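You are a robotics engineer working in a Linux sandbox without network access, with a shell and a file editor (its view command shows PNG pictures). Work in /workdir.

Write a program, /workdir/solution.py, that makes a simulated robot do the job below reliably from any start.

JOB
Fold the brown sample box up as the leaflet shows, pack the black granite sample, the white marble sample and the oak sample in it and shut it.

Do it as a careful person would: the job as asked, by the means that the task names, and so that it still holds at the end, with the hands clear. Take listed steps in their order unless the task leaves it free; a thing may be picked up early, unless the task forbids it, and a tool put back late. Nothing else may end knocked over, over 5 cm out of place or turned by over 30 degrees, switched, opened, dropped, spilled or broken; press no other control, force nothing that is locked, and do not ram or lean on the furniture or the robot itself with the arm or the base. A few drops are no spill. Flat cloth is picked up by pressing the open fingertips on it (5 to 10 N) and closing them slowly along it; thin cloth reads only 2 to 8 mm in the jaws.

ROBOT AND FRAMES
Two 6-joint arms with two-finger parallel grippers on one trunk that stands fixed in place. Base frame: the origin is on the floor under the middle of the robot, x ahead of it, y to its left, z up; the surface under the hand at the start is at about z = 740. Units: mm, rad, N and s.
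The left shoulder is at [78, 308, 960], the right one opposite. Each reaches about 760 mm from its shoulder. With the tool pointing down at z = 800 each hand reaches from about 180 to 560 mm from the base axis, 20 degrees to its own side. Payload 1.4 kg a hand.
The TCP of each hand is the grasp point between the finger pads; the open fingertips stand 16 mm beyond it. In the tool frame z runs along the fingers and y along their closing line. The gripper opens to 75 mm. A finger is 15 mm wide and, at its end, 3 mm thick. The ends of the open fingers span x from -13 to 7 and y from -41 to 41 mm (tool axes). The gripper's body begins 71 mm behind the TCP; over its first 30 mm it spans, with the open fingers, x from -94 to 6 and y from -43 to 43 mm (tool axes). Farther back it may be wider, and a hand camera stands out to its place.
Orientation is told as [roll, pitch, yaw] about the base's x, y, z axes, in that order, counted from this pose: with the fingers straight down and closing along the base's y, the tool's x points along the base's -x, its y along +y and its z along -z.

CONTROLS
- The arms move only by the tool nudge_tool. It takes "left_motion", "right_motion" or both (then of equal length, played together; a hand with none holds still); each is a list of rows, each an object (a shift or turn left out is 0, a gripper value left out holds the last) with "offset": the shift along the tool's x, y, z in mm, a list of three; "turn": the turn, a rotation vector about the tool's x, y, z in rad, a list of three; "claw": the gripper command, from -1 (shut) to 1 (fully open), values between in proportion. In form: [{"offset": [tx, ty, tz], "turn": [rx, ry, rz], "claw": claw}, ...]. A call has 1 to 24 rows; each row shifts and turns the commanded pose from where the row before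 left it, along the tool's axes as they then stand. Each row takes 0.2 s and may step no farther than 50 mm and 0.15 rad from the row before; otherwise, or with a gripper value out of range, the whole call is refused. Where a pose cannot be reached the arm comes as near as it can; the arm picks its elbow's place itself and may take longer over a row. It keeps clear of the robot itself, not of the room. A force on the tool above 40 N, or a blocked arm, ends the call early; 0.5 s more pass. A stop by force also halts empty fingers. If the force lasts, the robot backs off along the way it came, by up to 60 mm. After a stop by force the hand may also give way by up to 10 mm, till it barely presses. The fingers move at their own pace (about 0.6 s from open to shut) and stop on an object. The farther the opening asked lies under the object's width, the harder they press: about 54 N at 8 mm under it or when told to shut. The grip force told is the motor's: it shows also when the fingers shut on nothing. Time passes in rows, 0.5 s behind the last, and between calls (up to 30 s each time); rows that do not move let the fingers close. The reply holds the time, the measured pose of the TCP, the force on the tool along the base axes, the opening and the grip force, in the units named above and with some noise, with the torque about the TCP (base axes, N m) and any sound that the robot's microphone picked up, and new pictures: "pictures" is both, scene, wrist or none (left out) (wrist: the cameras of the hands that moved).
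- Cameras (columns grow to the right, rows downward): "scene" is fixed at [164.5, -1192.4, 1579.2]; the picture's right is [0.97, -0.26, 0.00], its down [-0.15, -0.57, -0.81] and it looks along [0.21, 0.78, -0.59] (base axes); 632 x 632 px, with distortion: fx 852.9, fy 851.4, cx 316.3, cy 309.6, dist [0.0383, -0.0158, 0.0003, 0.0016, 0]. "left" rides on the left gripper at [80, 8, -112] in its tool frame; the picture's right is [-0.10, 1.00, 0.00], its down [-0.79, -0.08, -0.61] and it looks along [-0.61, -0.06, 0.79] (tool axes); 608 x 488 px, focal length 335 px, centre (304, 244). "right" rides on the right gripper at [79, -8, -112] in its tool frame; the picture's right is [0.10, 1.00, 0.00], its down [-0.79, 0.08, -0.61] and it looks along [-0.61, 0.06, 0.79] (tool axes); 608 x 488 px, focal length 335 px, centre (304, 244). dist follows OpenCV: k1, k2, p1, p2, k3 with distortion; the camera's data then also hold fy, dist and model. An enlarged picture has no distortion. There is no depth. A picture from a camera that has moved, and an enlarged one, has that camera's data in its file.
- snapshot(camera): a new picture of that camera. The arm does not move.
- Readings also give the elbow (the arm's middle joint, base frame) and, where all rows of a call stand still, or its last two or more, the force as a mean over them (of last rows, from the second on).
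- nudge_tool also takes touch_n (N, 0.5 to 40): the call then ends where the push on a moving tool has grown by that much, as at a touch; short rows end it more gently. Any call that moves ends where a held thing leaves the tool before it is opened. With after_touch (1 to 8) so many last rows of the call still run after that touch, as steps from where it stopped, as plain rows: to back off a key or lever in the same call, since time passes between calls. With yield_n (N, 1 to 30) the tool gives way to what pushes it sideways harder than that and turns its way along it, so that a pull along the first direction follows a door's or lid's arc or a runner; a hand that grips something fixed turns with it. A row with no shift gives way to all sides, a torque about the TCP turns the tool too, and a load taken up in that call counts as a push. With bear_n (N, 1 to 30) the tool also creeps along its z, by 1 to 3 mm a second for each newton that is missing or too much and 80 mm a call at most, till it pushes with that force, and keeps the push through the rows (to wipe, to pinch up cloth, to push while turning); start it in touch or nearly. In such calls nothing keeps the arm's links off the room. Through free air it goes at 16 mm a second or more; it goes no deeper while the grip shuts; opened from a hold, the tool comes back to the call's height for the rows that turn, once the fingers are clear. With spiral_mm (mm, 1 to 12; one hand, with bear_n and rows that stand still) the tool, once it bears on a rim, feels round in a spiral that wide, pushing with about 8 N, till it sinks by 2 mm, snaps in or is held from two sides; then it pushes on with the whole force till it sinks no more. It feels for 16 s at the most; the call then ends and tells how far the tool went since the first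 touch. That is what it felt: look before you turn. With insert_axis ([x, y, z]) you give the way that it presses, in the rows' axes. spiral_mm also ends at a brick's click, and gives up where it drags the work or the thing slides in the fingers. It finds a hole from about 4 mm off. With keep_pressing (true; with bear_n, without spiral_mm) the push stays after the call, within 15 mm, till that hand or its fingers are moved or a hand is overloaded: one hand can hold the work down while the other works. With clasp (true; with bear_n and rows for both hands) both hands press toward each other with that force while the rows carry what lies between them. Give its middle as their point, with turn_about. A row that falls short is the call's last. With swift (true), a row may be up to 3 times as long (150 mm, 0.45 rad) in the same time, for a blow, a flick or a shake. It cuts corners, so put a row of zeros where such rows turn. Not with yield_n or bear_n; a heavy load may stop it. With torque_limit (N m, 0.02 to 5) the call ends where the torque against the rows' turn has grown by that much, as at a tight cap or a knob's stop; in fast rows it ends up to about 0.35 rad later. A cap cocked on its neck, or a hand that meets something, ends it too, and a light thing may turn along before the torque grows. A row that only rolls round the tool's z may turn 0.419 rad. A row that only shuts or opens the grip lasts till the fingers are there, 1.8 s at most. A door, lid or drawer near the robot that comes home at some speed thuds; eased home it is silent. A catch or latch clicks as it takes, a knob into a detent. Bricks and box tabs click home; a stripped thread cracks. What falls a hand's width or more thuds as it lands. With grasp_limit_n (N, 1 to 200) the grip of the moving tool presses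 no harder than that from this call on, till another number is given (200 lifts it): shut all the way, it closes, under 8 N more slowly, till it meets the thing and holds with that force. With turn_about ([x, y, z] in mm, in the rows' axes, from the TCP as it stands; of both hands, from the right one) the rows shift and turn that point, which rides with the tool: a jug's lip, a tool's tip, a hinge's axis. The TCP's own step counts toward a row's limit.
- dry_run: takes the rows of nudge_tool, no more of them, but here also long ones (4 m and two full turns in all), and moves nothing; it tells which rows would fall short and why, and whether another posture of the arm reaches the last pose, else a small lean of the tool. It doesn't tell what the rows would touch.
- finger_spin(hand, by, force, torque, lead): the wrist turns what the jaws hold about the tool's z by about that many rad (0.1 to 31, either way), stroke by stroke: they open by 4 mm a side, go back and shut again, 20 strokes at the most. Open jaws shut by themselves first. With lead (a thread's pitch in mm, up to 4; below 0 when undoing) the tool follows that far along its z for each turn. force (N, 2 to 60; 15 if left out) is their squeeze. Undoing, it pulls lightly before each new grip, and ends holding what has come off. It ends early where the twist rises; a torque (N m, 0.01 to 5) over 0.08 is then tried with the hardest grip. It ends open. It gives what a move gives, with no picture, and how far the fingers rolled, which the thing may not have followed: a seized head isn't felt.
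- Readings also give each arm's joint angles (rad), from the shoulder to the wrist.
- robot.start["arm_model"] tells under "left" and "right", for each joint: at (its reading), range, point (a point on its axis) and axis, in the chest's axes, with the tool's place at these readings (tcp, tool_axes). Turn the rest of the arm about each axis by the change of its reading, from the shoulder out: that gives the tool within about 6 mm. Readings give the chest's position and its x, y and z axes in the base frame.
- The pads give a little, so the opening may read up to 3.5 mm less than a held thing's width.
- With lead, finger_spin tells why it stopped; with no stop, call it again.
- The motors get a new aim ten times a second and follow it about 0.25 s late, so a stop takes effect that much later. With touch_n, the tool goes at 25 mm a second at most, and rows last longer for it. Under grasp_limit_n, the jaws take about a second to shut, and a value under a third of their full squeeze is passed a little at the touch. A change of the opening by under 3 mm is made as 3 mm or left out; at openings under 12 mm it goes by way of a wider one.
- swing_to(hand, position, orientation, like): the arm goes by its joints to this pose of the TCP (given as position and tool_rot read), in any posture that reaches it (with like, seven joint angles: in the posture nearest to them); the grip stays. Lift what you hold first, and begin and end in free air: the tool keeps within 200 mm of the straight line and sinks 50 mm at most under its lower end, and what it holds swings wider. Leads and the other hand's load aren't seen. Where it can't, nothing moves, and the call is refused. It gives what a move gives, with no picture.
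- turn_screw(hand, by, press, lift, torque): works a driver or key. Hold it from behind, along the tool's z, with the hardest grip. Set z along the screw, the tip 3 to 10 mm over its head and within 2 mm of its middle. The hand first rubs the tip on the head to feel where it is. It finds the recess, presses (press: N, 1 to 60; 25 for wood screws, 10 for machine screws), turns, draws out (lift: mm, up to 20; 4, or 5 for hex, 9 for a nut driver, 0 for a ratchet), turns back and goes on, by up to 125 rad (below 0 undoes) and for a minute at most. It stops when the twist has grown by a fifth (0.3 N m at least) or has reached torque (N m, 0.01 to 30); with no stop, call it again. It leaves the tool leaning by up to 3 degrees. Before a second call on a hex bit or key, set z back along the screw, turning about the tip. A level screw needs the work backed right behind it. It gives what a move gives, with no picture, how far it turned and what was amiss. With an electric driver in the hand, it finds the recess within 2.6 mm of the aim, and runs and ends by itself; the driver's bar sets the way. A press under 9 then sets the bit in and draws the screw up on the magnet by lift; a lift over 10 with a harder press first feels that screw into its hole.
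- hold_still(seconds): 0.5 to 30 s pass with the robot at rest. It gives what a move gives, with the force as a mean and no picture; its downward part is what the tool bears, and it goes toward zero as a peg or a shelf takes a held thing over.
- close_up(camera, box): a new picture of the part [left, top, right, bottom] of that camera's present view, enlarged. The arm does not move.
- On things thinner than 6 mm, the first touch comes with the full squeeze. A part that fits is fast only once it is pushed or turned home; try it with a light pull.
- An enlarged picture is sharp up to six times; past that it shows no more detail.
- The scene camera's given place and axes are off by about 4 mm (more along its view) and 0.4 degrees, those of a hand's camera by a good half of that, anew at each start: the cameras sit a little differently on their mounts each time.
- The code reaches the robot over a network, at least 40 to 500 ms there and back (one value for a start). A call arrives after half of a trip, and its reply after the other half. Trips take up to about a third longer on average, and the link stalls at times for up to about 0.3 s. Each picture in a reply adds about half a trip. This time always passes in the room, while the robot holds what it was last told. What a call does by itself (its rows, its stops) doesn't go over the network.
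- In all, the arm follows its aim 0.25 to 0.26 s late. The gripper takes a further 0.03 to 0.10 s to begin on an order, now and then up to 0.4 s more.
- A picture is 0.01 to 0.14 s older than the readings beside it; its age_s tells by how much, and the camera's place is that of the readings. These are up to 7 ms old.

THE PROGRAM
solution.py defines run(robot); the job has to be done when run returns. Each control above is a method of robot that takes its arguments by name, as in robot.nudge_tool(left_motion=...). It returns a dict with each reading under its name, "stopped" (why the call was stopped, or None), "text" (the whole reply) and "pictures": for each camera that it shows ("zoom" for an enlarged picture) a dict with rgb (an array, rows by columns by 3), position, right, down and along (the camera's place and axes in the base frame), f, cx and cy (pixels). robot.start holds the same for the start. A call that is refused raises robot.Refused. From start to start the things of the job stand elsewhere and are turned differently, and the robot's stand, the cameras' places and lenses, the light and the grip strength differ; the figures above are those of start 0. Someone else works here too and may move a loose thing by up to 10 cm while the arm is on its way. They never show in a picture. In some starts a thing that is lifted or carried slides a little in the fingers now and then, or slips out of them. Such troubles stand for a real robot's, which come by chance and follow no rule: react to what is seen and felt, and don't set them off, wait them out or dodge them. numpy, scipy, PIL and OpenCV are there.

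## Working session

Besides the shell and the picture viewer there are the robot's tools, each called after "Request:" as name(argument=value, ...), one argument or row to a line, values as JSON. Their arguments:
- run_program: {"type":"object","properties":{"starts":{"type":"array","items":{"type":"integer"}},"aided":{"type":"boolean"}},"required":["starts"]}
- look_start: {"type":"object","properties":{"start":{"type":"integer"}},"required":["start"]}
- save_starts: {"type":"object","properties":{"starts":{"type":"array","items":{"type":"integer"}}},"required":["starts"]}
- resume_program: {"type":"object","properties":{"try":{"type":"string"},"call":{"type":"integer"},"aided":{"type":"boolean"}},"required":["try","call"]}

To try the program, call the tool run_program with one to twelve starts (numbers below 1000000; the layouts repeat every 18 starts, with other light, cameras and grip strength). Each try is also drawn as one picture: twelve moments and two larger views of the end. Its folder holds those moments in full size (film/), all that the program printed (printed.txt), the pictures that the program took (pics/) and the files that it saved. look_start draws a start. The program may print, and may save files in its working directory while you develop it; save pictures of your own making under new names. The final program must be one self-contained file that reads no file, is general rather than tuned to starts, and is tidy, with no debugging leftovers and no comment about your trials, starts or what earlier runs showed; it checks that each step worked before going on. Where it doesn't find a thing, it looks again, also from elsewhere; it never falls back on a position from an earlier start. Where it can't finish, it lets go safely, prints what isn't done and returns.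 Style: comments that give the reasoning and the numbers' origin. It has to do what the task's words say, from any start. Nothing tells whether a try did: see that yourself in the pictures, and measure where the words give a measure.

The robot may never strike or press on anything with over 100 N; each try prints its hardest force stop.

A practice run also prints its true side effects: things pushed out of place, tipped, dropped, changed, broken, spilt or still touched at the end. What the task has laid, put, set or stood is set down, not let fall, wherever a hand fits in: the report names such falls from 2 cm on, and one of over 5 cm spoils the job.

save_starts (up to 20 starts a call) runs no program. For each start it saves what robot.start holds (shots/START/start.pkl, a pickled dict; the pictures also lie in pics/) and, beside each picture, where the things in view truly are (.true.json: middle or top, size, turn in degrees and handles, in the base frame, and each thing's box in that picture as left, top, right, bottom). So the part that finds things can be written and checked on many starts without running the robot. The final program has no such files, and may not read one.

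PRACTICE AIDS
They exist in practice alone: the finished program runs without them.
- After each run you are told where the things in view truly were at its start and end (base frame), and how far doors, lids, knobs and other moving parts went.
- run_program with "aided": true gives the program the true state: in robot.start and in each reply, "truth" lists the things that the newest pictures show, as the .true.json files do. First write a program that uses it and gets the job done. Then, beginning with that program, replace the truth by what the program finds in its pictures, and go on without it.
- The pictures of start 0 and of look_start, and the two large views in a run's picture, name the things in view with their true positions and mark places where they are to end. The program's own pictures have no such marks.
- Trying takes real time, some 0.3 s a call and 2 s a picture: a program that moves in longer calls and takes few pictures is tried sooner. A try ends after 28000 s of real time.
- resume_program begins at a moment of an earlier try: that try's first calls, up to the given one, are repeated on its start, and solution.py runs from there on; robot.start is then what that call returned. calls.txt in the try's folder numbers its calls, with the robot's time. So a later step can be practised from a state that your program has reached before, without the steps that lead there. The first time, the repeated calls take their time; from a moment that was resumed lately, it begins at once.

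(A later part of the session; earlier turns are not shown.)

Request:
resume_program(
  try="035_start16",
  call=169,
  aided=true,
)

```text
start 16: the program ran to its end; ended at 424 s after 47 calls; force stops 0; side effects: none; picture: runs/036_start16/film.png
truly, at the start (base frame, mm): brown sample box middle [401.0, -45.0, 741.0], turned -164.0 degrees; black granite sample middle [381.0, 309.0, 762.0], turned -100.0 degrees; brown sample box inside top [402.0, -46.0, 743.0], turned -164.0 degrees; white marble sample middle [464.0, 290.0, 762.0], turned -107.0 degrees; oak sample middle [547.0, 270.0, 762.0], turned -101.0 degrees; sample board middle [464.0, 290.0, 746.0], turned -103.0 degrees; brown sample box right front ear middle [261.0, 27.0, 741.0], turned to -0.0 degrees (shut 90.0, open 0.0); brown sample box right side middle [291.0, -76.0, 741.0], turned to 0.0 degrees (shut 90.0, open 0.0); brown sample box inner wall middle [358.0, 108.0, 741.0], turned to 0.0 degrees (shut 90.0, open 0.0); brown sample box front wall middle [373.0, 57.0, 741.0], turned to -0.0 degrees (shut 90.0, open 0.0); brown sample box wall top middle [365.0, 82.0, 741.0], turned to -0.0 degrees (shut 90.0, open 0.0); brown sample box left front ear middle [483.0, 90.0, 741.0], turned to -0.0 degrees (shut 90.0, open 0.0); brown sample box right back ear middle [319.0, -177.0, 741.0], turned to 0.0 degrees (shut 90.0, open 0.0); brown sample box back wall middle [430.0, -146.0, 741.0], turned to -0.0 degrees (shut 90.0, open 0.0); brown sample box left side middle [512.0, -13.0, 741.0], turned to 0.0 degrees (shut 90.0, open 0.0); brown sample box right lid wing middle [357.0, -274.0, 741.0], turned to 0.0 degrees (shut 90.0, open 0.0)
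truly, at the end (base frame, mm): brown sample box middle [389.0, -30.0, 742.0], turned -166.0 degrees; black granite sample middle [381.0, 309.0, 762.0], turned -100.0 degrees; brown sample box inside top [389.0, -32.0, 743.0], turned -166.0 degrees; brown sample box left front ear middle [438.0, 66.0, 773.0], turned to 84.5 degrees (shut 90.0, open 0.0); brown sample box front wall middle [363.0, 72.0, 741.0], turned to -0.0 degrees (shut 90.0, open 0.0); brown sample box right front ear middle [297.0, 35.0, 773.0], turned to 75.5 degrees (shut 90.0, open 0.0); brown sample box left back ear middle [481.0, -92.0, 772.0], turned to 81.6 degrees (shut 90.0, open 0.0); brown sample box back wall middle [415.0, -133.0, 742.0], turned to 0.0 degrees (shut 90.0, open 0.0); brown sample box wall top middle [356.0, 98.0, 742.0], turned to 0.4 degrees (shut 90.0, open 0.0); brown sample box right back ear middle [337.0, -135.0, 772.0], turned to 66.2 degrees (shut 90.0, open 0.0); brown sample box inner wall middle [350.0, 122.0, 748.0], turned to 16.3 degrees (shut 90.0, open 0.0); brown sample box left side middle [485.0, -6.0, 764.0], turned to 71.5 degrees (shut 90.0, open 0.0); brown sample box right side middle [293.0, -55.0, 764.0], turned to 71.0 degrees (shut 90.0, open 0.0); brown sample box lid middle [439.0, -229.0, 742.0], turned to -0.0 degrees (shut 90.0, open 0.0); brown sample box left lid wing middle [542.0, -207.0, 742.0], turned to 0.1 degrees (shut 90.0, open 0.0); brown sample box right lid wing middle [338.0, -258.0, 742.0], turned to 0.1 degrees (shut 90.0, open 0.0)
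truly, parts that move: brown sample box right front ear turns from 90 (shut) to 0 (open) degrees: -0 at the start, -0 to 75.5 on the way, 75.5 at the end; brown sample box right side turns from 90 (shut) to 0 (open) degrees: 0 at the start, 0 to 91.1 on the way, 71 at the end; brown sample box inner wall turns from 90 (shut) to 0 (open) degrees: 0 at the start, -0.1 to 42.2 on the way, 16.3 at the end; brown sample box front wall turns from 90 (shut) to 0 (open) degrees: -0 at the start, -0.1 to 0.1 on the way, -0 at the end; brown sample box wall top turns from 90 (shut) to 0 (open) degrees: -0 at the start, -0 to 10 on the way, 0.4 at the end; brown sample box left front ear turns from 90 (shut) to 0 (open) degrees: -0 at the start, -0 to 88.6 on the way, 84.5 at the end; brown sample box right back ear turns from 90 (shut) to 0 (open) degrees: 0 at the start, -1.3 to 128.2 on the way, 66.2 at the end; brown sample box back wall turns from 90 (shut) to 0 (open) degrees: -0 at the start, -0 to 0.1 on the way, 0 at the end
stance right 3 [ 1.2  1.3 83.7]
ANCHOR right [-4.6  1.3 -5. ] [0.9 2.3 3.5]
 swept near back ear {'far side': 72, 'far back ear': 82, 'near side': 72, 'near front ear': 76, 'near back ear': 128} [-2.6 -2.2 -1.1]
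inner r 13 (15, -10, 1, -44) w69 g0 u-12 l-3 aNone|w50 g9 u-2 l-2 aNone|w46 g8 u-3 l45 a42| 16.1 [ 0.  14.  -1.2]
 [391.4 -26.7  15. ] {'inner': 16, 'flap': 30, 'far side': 72, 'far front ear': 84, 'far back ear': 82, 'near side': 71, 'near front ear': 76, 'near back ear': 66} tilt 0 call 190
CHECKPOINT d 190
stance left 10 [ 5.6  4.3 37.3]
ANCHOR left [ 0.1  0.1 -5.2] [ 0.4 -0.5  0.9]
[42. 14.] [16, 72, 84, 82, 71, 76, 66] [ 6.9 -3.2  2.4] 55.0 0.2
[90. 20.] [16, 72, 84, 82, 71, 76, 66] [ 3.4 -6.2 -0.4] 55.0 0.1
[90. 36.] [16, 72, 84, 82, 71, 76, 66] [-1.1  0.6 -4.1] 53.0 0.1
[90. 49.] [16, 72, 84, 82, 71, 76, 66] [-3.9  6.9 -6. ] 53.0 0.1
[90. 61.] [16, 72, 84, 82, 71, 76, 66] [-0.6  5.6 -4.2] 43.0 0.0
[90. 74.] [16, 72, 84, 82, 71, 76, 66] [-2.1  4.1 -4. ] 29.0 0.1
[90. 90.] [16, 72, 84, 82, 71, 76, 66] [ 1.6 -0.  -2.2] 18.0 0.0
{'inner': 16, 'far side': 72, 'far front ear': 89, 'far back ear': 82, 'near side': 71, 'near front ear': 76, 'near back ear': 66} 0.0 15.5
 [391.4 -26.7  14.9] {'inner': 16, 'flap': 30, 'far side': 72, 'far front ear': 84, 'far back ear': 82, 'near side': 71, 'near front ear': 76, 'near back ear': 66} tilt 0 call 216
CHECKPOINT e 216
181.57216238975525 2.098263773
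```

```bash
cd /workdir && ls && wc -l src/*.py && cat mk.sh && cat dev/e.py
```

```text
dev
mk.sh
pics
runs
shots
solution.py
src
src_v1
src_v2
start0
   69 src/a_geo.py
  155 src/b_arm.py
  166 src/c_rig.py
   74 src/d_box.py
  129 src/e_vis.py
  284 src/m_moves.py
   93 src/x_dev.py
  970 total
Run 034: SINGLE-HAND stroke() WORKS: flap 2 strokes -> 141 (rest 78); side 3 strokes -> 135 (rest 72). Edge slides on pad when rel angle >~34 (mu~0.6). First stroke needs tilt<=10..15 (far edge x<=500). ckpt 034_start16/farside call 101.
Run 035: flap reaches >=160 (d=36 too big: B slips past edge -> use d<=30). Ear sweep works (138-153 -> rest 75-84) but lowers side rest by ~8 and can jam if side is pushed past 90 (push far out/low). A stop seems to reset BOTH hands' commands.
#!/bin/bash
cd /workdir; cat src/[a-w]_*.py src/x_dev.py ${1:-dev/e.py} > solution.py; python3 -c "import ast;ast.parse(open('solution.py').read())"
import time
def run(robot):
    rig,kw=load(robot,'035_start16/c')
    t=time.time()
    box=rig.box
    for name in ('near back ear',):
        fold_ear(rig,box,name,130,patch(box,'front',-30,80,-60,60))
        box=tbox(rig)
    for k in range(3):
        stroke(rig,rig.box,'inner',135)
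        if rig.box.angles['inner']+rig.box.angles['top']>10: break
    for h in HANDS: withdraw(rig,h)
    box=show(rig)
    save(rig,'d')
    try: roll_front(rig,box)
    finally: montage('m',IMS)
    show(rig)
    save(rig,'e')
    print(time.time()-t,time.process_time())
```

```bash
cd /workdir && cat src/a_geo.py src/b_arm.py src/c_rig.py
```

```text
import math
import pickle

import cv2
import numpy as np
from scipy.ndimage import map_coordinates
from scipy.optimize import least_squares
from scipy.spatial.transform import Rotation

np.set_printoptions(precision=1, suppress=True, linewidth=200)
A = np.array
DOWN = np.diag([-1.0, 1.0, -1.0])
HANDS = ("left", "right")
EX, EY, EZ = np.eye(3)


def rv(v):
    """Rotation matrix of a rotation vector."""
    x, y, z = v
    a = math.sqrt(x * x + y * y + z * z)
    if a < 1e-12:
        return np.eye(3)
    K = A([[0, -z, y], [z, 0, -x], [-y, x, 0]]) / a
    return np.eye(3) + math.sin(a) * K + (1 - math.cos(a)) * K @ K


def logr(R):
    """Rotation vector of a rotation matrix."""
    w = A([R[2, 1] - R[1, 2], R[0, 2] - R[2, 0], R[1, 0] - R[0, 1]]) / 2
    s, c = math.sqrt(w @ w), (R[0, 0] + R[1, 1] + R[2, 2] - 1) / 2
    if c < -0.99:
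        return Rotation.from_matrix(R).as_rotvec()
    return w if s < 1e-9 else w * math.atan2(s, c) / s


def Rx(deg):
    return rv(EX * math.radians(deg))


def Ry(deg):
    return rv(EY * math.radians(deg))


def Rz(deg):
    return rv(EZ * math.radians(deg))


def from_rpy(rpy):
    return Rotation.from_euler("xyz", rpy).as_matrix() @ DOWN


def to_rpy(R):
    return Rotation.from_matrix(R @ DOWN).as_euler("xyz")


def unit(v):
    return A(v, float) / np.linalg.norm(v)


def sind(deg):
    return math.sin(math.radians(deg))


def cosd(deg):
    return math.cos(math.radians(deg))


def cross(a, b):
    return a[..., [1, 2, 0]] * b[..., [2, 0, 1]] - a[..., [2, 0, 1]] * b[..., [1, 2, 0]]


# ---------------------------------------------------------------- one arm
JOINTS = [0, 1, 3, 4, 5, 6]  # the third reading is a dummy
# Link lengths, from robot.start["arm_model"] turned to all-zero readings.
SHOULDER_OUT, SHOULDER_Z, UPPER, FORE, FORE_BEND, WRIST = 20.0, 960.0, 264.0, 252.24, 0.2402, 74.0
ROLL_OFFSET, HAND, TIP = 44.0, 182.3, 16.0
KP = A([80, 80, 80, 10, 10, 10.0])
STICK = np.radians([0.33, 1.5, 0.9, 0.88, 0.83, 0.7])
DROOP = np.radians([0, -0.28, 0.0, -0.1, 0, 0])
BACKLASH = np.radians([0.14, 0.05, 0.04, 0.06, 0.10, 0.09])
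SAG = np.radians([0, 0.08, 0.1, 0.25, 0.3, 0.1])
MASS = A([1.5, 1.0, 0.45, 0.4, 0.8])
LINK_RADII = A([36.0] * 5 + [46] + [40] + [35] * 5 + [45] + [38, 36, 36])
HAND_BALLS = A([[-44, 0, -181, 34], [-44, 0, -151, 30], [-44, 0, -121, 30]]
               + [[x, y, -94, 13] for x in (-84, -45, -4) for y in (-31, 0, 31)]
               + [[5, 3, -133, 10], [30, 5, -132, 8], [55, 7, -131, 8], [84, 8, -133, 18]], float)
FINGER_BALLS = A([[0, 1, -4, 4], [-4, 2, -16, 8], [-12, 3, -36, 13], [-6, 8, -64, 13], [-36, 8, -60, 14], [-62, 9, -73, 11],
                  [-84, 9, -76, 10]], float)


def dot(a, b):
    return (a * b).sum(-1)


class Arm:
    """Kinematics; poses are those of the point midway between the fingertips. All of it takes stacks of poses."""

    def __init__(self, name, start):
        self.name, self.side = name, 1 if name == "left" else -1
        self.base = A([60.0, 300.0 * self.side, SHOULDER_Z])
        self.lim = A(start["arm_model"][name]["range"])[JOINTS]
        self.lim[2, 0] = 0.45
        cam = start["pictures"][name]
        R = from_rpy(start[name + "_tool_rot"])
        self.cam_p = R.T @ (cam["position"] - A(start[name + "_position"])) - TIP * EZ
        U, _, V = np.linalg.svd(R.T @ np.c_[cam["right"], cam["down"], cam["along"]])
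        self.cam_R = U @ V
        self.cal = np.zeros(15)
        self.lag = np.zeros(6)
        self.q = A(start["arm_model"][name]["at"])[JOINTS]
        self.claw = 1.0
        self.read(start)
        self.resync()

    def resync(self):
        self.cmd, self.aim, self.way, self.flex = self.q.copy(), self.q.copy(), np.zeros(6), np.zeros(6)

    def chain(self, q):
        """Tip, tool axes, and each joint's point and axis."""
        s = -self.side
        q = [q[..., i, None] for i in range(6)]
        out = np.cos(s * q[0]) * EX + np.sin(s * q[0]) * EY
        ey = np.cos(s * q[0]) * EY - np.sin(s * q[0]) * EX

        def way(a):
            return out * np.sin(a) + EZ * np.cos(a)
        pitch = q[1] + q[2] + q[3]
        P1 = self.base + SHOULDER_OUT * out
        P2 = P1 + UPPER * way(q[1])
        P3 = P2 + FORE * way(q[1] + q[2] - FORE_BEND)
        P4 = P3 + WRIST * way(pitch)
        ex = way(pitch + math.pi / 2)
        z = s * np.cos(q[4]) * ey + np.sin(q[4]) * way(pitch)
        x = ex * np.cos(q[5]) + s * cross(z, ex) * np.sin(q[5])
        return (P4 + ROLL_OFFSET * x + HAND * z, np.stack([x, cross(z, x), z], -1),
                np.stack([self.base + 0 * out, P1, P2, P3, P4, P4], -2), np.stack([s * EZ + 0 * out, ey, ey, ey, s * ex, s * z], -2))

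    def fk(self, q):
        return self.chain(q)[:2]

    def jac(self, q):
        p, R, P, W = self.chain(q)
        return np.vstack([cross(W, p - P).T, W.T])

    def bend(self, q, cal=None):
        """What the true joint angles have over the read ones: offsets, and sag under the links' weight."""
        cal = self.cal if cal is None else cal
        p, R, P, W = self.chain(q)
        com = np.concatenate([(P[..., 1:5, :] + P[..., 2:6, :]) / 2, (p + R @ [-44, 0, -116])[..., None, :]], -2)
        above = np.triu(np.ones((6, 6)))[:, 1:] * MASS * 9.81e-3
        d = above @ com - above.sum(1)[:, None] * P
        tau = W[..., 1] * d[..., 0] - W[..., 0] * d[..., 1]
        return cal[:6] + SAG * tau * (1 + cal[[12, 12, 13, 14, 14, 14]])

    def true(self, q=None):
        if q is None:
            return self.fk(self.q + self.bend(self.q) + self.lag - self.flex)
        return self.fk(q + self.bend(q))

    def camera(self, p, R, cal=None):
        cal = self.cal if cal is None else cal
        return p + R @ (self.cam_p + cal[6:9]), R @ rv(cal[9:12]) @ self.cam_R

    def ik(self, p, R):
        """Joint readings that truly give this pose, and how far (rad) they keep from their limits."""
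        s = -self.side
        x, z = R[..., 0], R[..., 2]
        w = p - ROLL_OFFSET * x - HAND * z - self.base
        az = np.arctan2(w[..., 1], w[..., 0])[..., None]
        out, ey = np.cos(az) * EX + np.sin(az) * EY, np.cos(az) * EY - np.sin(az) * EX
        pitch = np.arctan2(dot(z, out), z[..., 2]) % (2 * math.pi)
        ex = out * np.cos(pitch)[..., None] - EZ * np.sin(pitch)[..., None]
        r, h = dot(w, out) - SHOULDER_OUT - WRIST * np.sin(pitch), w[..., 2] - WRIST * np.cos(pitch)
        c = (r * r + h * h - UPPER ** 2 - FORE ** 2) / (2 * UPPER * FORE)
        elbow = np.arccos(np.clip(c, -1, 1))
        q1 = np.arctan2(r, h) - np.arctan2(FORE * np.sin(elbow), UPPER + FORE * np.cos(elbow))
        q = np.stack([s * az[..., 0], q1, elbow + FORE_BEND, pitch - q1 - elbow - FORE_BEND,
                      np.arccos(np.clip(s * dot(z, ey), -1, 1)), np.arctan2(s * dot(cross(z, ex), x), dot(ex, x))], -1)
        q = q - self.bend(q - self.cal[:6])
        return q, np.minimum(q - self.lim[:, 0], self.lim[:, 1] - q).min(-1) - np.maximum(c - 1, 0)

    def balls(self, q, width):
        """The arm as spheres (centres, radii): links, wrist motors, gripper, camera, fingers."""
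        p, R, P, W = self.chain(q + self.cal[:6])
        P = [P[..., i, None, :] for i in range(6)]
        fore, t = P[3] - P[2], np.linspace(0, 1, 7)[:, None]
        knee = P[3] - 245 / FORE * (fore * math.cos(FORE_BEND) + cross(W[..., 2, None, :], fore) * math.sin(FORE_BEND))
        motor = W[..., 4, None, :] * self.side
        finger = FINGER_BALLS + [0, width / 2, 0, 0]
        hand = np.vstack([HAND_BALLS * [1, self.side, 1, 1], finger, finger * [1, -1, 1, 1]])
        C = np.concatenate([P[1] + t[1:] * (P[2] - P[1]), knee + t * (P[3] - knee), (P[3] + P[4]) / 2 + 20 * motor,
                            P[4] + 39 * motor, P[4] + 64 * motor, hand[:, :3] @ np.swapaxes(R, -1, -2) + p[..., None, :]], -2)
        return C, np.r_[LINK_RADII, hand[:, 3]]

    def read(self, reply):
        # The pose is told more finely than the joint angles, so it refines them.
        q = A(reply[self.name + "_joint angles"])[JOINTS]
        p, R = self.fk(q)
        told = from_rpy(reply[self.name + "_tool_rot"])
        w = A([1, 1, 1, 500, 500, 500.0]) / 0.25
        e = np.r_[A(reply[self.name + "_position"]) + TIP * told[:, 2] - p, logr(told @ R.T)] * w
        J = self.jac(q) * w[:, None]
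        q = q + np.linalg.solve(J.T @ J + np.eye(6) / 0.001 ** 2, J.T @ e)
        self.lag = np.clip(self.lag - (q - self.q), -BACKLASH, BACKLASH)
        self.q = q
        self.width = reply[self.name + "_grip_width"]
        self.grip = reply[self.name + "_finger_force"]
        self.force = A(reply[self.name + "_wrist_force"])

    def tip(self):
        return self.true()[0]

    def load(self, q, push):
        """Joint torques (N m) with which the tip pushes so (N, and N mm)."""
        return np.zeros(6) if push is None else self.jac(q)[:len(push)].T @ push * 1e-3

    def command(self, q, push):
        """Joint command that brings the joints to q against their friction while the tip pushes."""
        torque = self.load(q, push)
        flex = 0.4 * SAG * torque
        self.way = np.clip(self.way + (q + flex - self.aim - self.flex) / np.radians(0.06), -1, 1)
        self.aim, self.flex = q, flex
        cmd = q + flex + self.way * STICK + DROOP + torque / KP
        return np.clip(cmd, self.lim[:, 0] - [0, 0, 0.12, 0, 0, 0] + 0.01, self.lim[:, 1] - 0.01)


# ---------------------------------------------------------------- both arms
TABLE = 740.0


def block(centre, half, R=np.eye(3)):
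    return A(centre, float), A(half, float), R


PLATE = block([-20, 0, 822], [194, 420, 42])  # what the arms stand on, as far out as dry_run keeps the hands from it


def claw_of(width):
    return width / 37.5 - 1


def other(h):
    return "left" if h == "right" else "right"


class Failed(Exception):
    pass


class Rig:
    def __init__(self, robot):
        self.robot = robot
        self.arms = {h: Arm(h, robot.start) for h in HANDS}
        self.blocks = []
        self.rng = np.random.default_rng(0)
        self.calls = 0
        self.last = robot.start

    def call(self, name, **kw):
        self.calls += 1
        r = getattr(self.robot, name)(**kw)
        if "left_position" in r:
            for arm in self.arms.values():
                arm.read(r)
            self.last = r
            extra = [l[:250] for l in r["text"].split("\n") if not l.startswith(("t:", "left_", "right_", "chest", "left joints", "right joints"))]
            if extra:
                print("TEXT", self.calls, extra)
        return r

    def anchor(self, h):
        """Rows are relative to a commanded pose that is never told; swing_to sets it outright."""
        arm = self.arms[h]
        q = arm.q.copy()
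        p, R = arm.fk(q)
        try:
            self.call("swing_to", hand=h, position=(p - TIP * R[:, 2]).tolist(), orientation=to_rpy(R).tolist(),
                      like=np.insert(q, 2, 0).tolist())
        except self.robot.Refused:
            return
        arm.resync()
        arm.cmd = q

    def play(self, tracks, rest=1, **kw):
        """tracks: hand -> list of (joints, claw, push), one a row. Tells whether all of it was played."""
        n = max(len(t) for t in tracks.values()) + rest
        cmds = {}
        for h, t in tracks.items():
            arm = self.arms[h]
            t = list(t) + [t[-1]] * (n - len(t))
            cmds[h] = A([arm.cmd] + [arm.command(q, f) for q, c, f in t]), [c for q, c, f in t]
            arm.cmd, arm.claw = cmds[h][0][-1], t[-1][1]
        rows = {h: [] for h in tracks}
        for i in range(n):
            for parts in range(1, 99):
                new = {}
                for h, (q, claws) in cmds.items():
                    p, R = self.arms[h].fk(np.linspace(q[i], q[i + 1], parts + 1))
                    p = p - TIP * R[..., 2]
                    new[h] = [{"offset": ((p[k + 1] - p[k]) @ R[k]).tolist(), "turn": logr(R[k].T @ R[k + 1]).tolist(),
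                               "claw": float(claws[i])} for k in range(parts)]
                if all(np.linalg.norm(r["offset"]) < 48 and np.linalg.norm(r["turn"]) < 0.145 for rs in new.values() for r in rs):
                    break
            for h in tracks:
                rows[h] += new[h]
        total = len(next(iter(rows.values())))
        size = math.ceil(total / math.ceil(total / 24))
        for i in range(0, total, size):
            r = self.call("nudge_tool", **{h + "_motion": rs[i:i + size] for h, rs in rows.items()}, **kw)
            if r["stopped"] or "out of reach" in r["text"]:
                for arm in self.arms.values():
                    arm.resync()
                if "left the tool" in r["text"]:
                    return False
                raise Failed("the move was cut short")
        return True

    def line(self, h, poses, step=8.0, claw=None, push=None):
        """Track that takes the fingertips in straight lines through poses [(tip, R), ...]."""
        arm = self.arms[h]
        p, R = arm.true(arm.aim)
        claw = arm.claw if claw is None else claw
        ps, Rs = [], []
        for p1, R1 in poses:
            w = logr(R1 @ R.T)
            n = max(1, math.ceil(max(np.linalg.norm(p1 - p), np.linalg.norm(w) * 200) / step - 0.01))
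            ps += [p + (p1 - p) * k / n for k in range(1, n + 1)]
            Rs += [rv(w * k / n) @ R for k in range(1, n + 1)]
            p, R = A(p1, float), R1
        q, room = arm.ik(A(ps), A(Rs))
        if room.min() < 0:
            print("REACH", h, p, np.degrees(q[room.argmin()]))
        return [(qk, claw, push) for qk in np.clip(q, arm.lim[:, 0], arm.lim[:, 1])]

    def go(self, h, p, R, step=8.0, claw=None, push=None, **kw):
        return self.play({h: self.line(h, [(A(p, float), R)], step, claw, push)}, **kw)

    def gap(self, h, q, width, others=None, blocks=(), fingers=True, fixed=True):
        """Least distance from the arm at q to the other arm (at others: joints and width), the plate and the blocks."""
        C, r = self.arms[h].balls(q, width)
        mate = self.arms[other(h)]
        out = np.full(C.shape[:-2], 999.0)
        for qo, wo in [(mate.aim, mate.width)] if others is None else others:
            Co, ro = mate.balls(qo, wo)
            d2 = dot(C, C)[..., None] + dot(Co, Co)[..., None, :] - 2 * C @ np.swapaxes(Co, -1, -2)
            out = np.minimum(out, (np.sqrt(np.maximum(d2, 0)) - r[:, None] - ro).min((-1, -2)))
        n = None if fingers else -2 * len(FINGER_BALLS)
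        for k, (centre, half, R) in enumerate([PLATE, *self.blocks, *blocks] if fixed else []):
            part = slice(6, n if k > len(self.blocks) else None)
            d = np.maximum(np.abs((C[..., part, :] - centre) @ R) - half, 0)
            out = np.minimum(out, (np.sqrt(dot(d, d)) - r[part]).min(-1))
        return out

    def route(self, h, goal, width, blocks=()):
        """Joint path to goal that keeps 12 mm clear, or as clear as its ends: straight, or by random via points."""
        arm = self.arms[h]
        start = arm.aim
        blocks = [block([0, 0, TABLE - 20], [2000, 2000, 45]), *blocks]
        need = min(12, self.gap(h, A([start, goal]), width, blocks=blocks).min() - 2)

        def free(a, b):
            t = np.linspace(0, 1, 24)[:, None, None]
            return self.gap(h, a + t * (b - a), width, blocks=blocks).min(0) >= need
        if free(start[None], goal[None])[0]:
            return [goal]
        pace = A([400, 400, 400, 200, 200, 100])
        for spread in (0.2, 0.35, 0.5, 0.7):
            t = self.rng.uniform(0, 1, (60, 1))
            via = np.clip(start + t * (goal - start) + self.rng.normal(0, spread, (60, 6)), arm.lim[:, 0] + 0.1, arm.lim[:, 1] - 0.1)
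            first, second = via[free(start[None], via)], via[free(via, goal[None])]
            options = [[a, goal] for a in first if (a == second).all(1).any()]
            if not options and len(second):
                options = [[a, b, goal] for a in first[:12] for b in second[free(a[None], second)]]
            if options:
                return min(options, key=lambda o: np.linalg.norm(np.diff([start] + o, axis=0) * pace, axis=1).sum())
        raise Failed("no free way for the %s arm" % h)

    def travel(self, h, goal, claw=None, blocks=(), rest=1):
        arm = self.arms[h]
        claw = arm.claw if claw is None else claw
        track, q = [], arm.aim
        for q1 in self.route(h, goal, max(arm.width, (claw + 1) * 37.5), blocks):
            n = max(1, math.ceil((np.abs(q1 - q) * [400, 400, 400, 300, 250, 250]).max() / 35))
            track += [(qk, claw, None) for qk in np.linspace(q, q1, n + 1)[1:]]
            q = q1
        return self.play({h: track}, rest=rest)

    def error(self, h):
        arm = self.arms[h]
        return arm.tip() - arm.true(arm.aim)[0]
```

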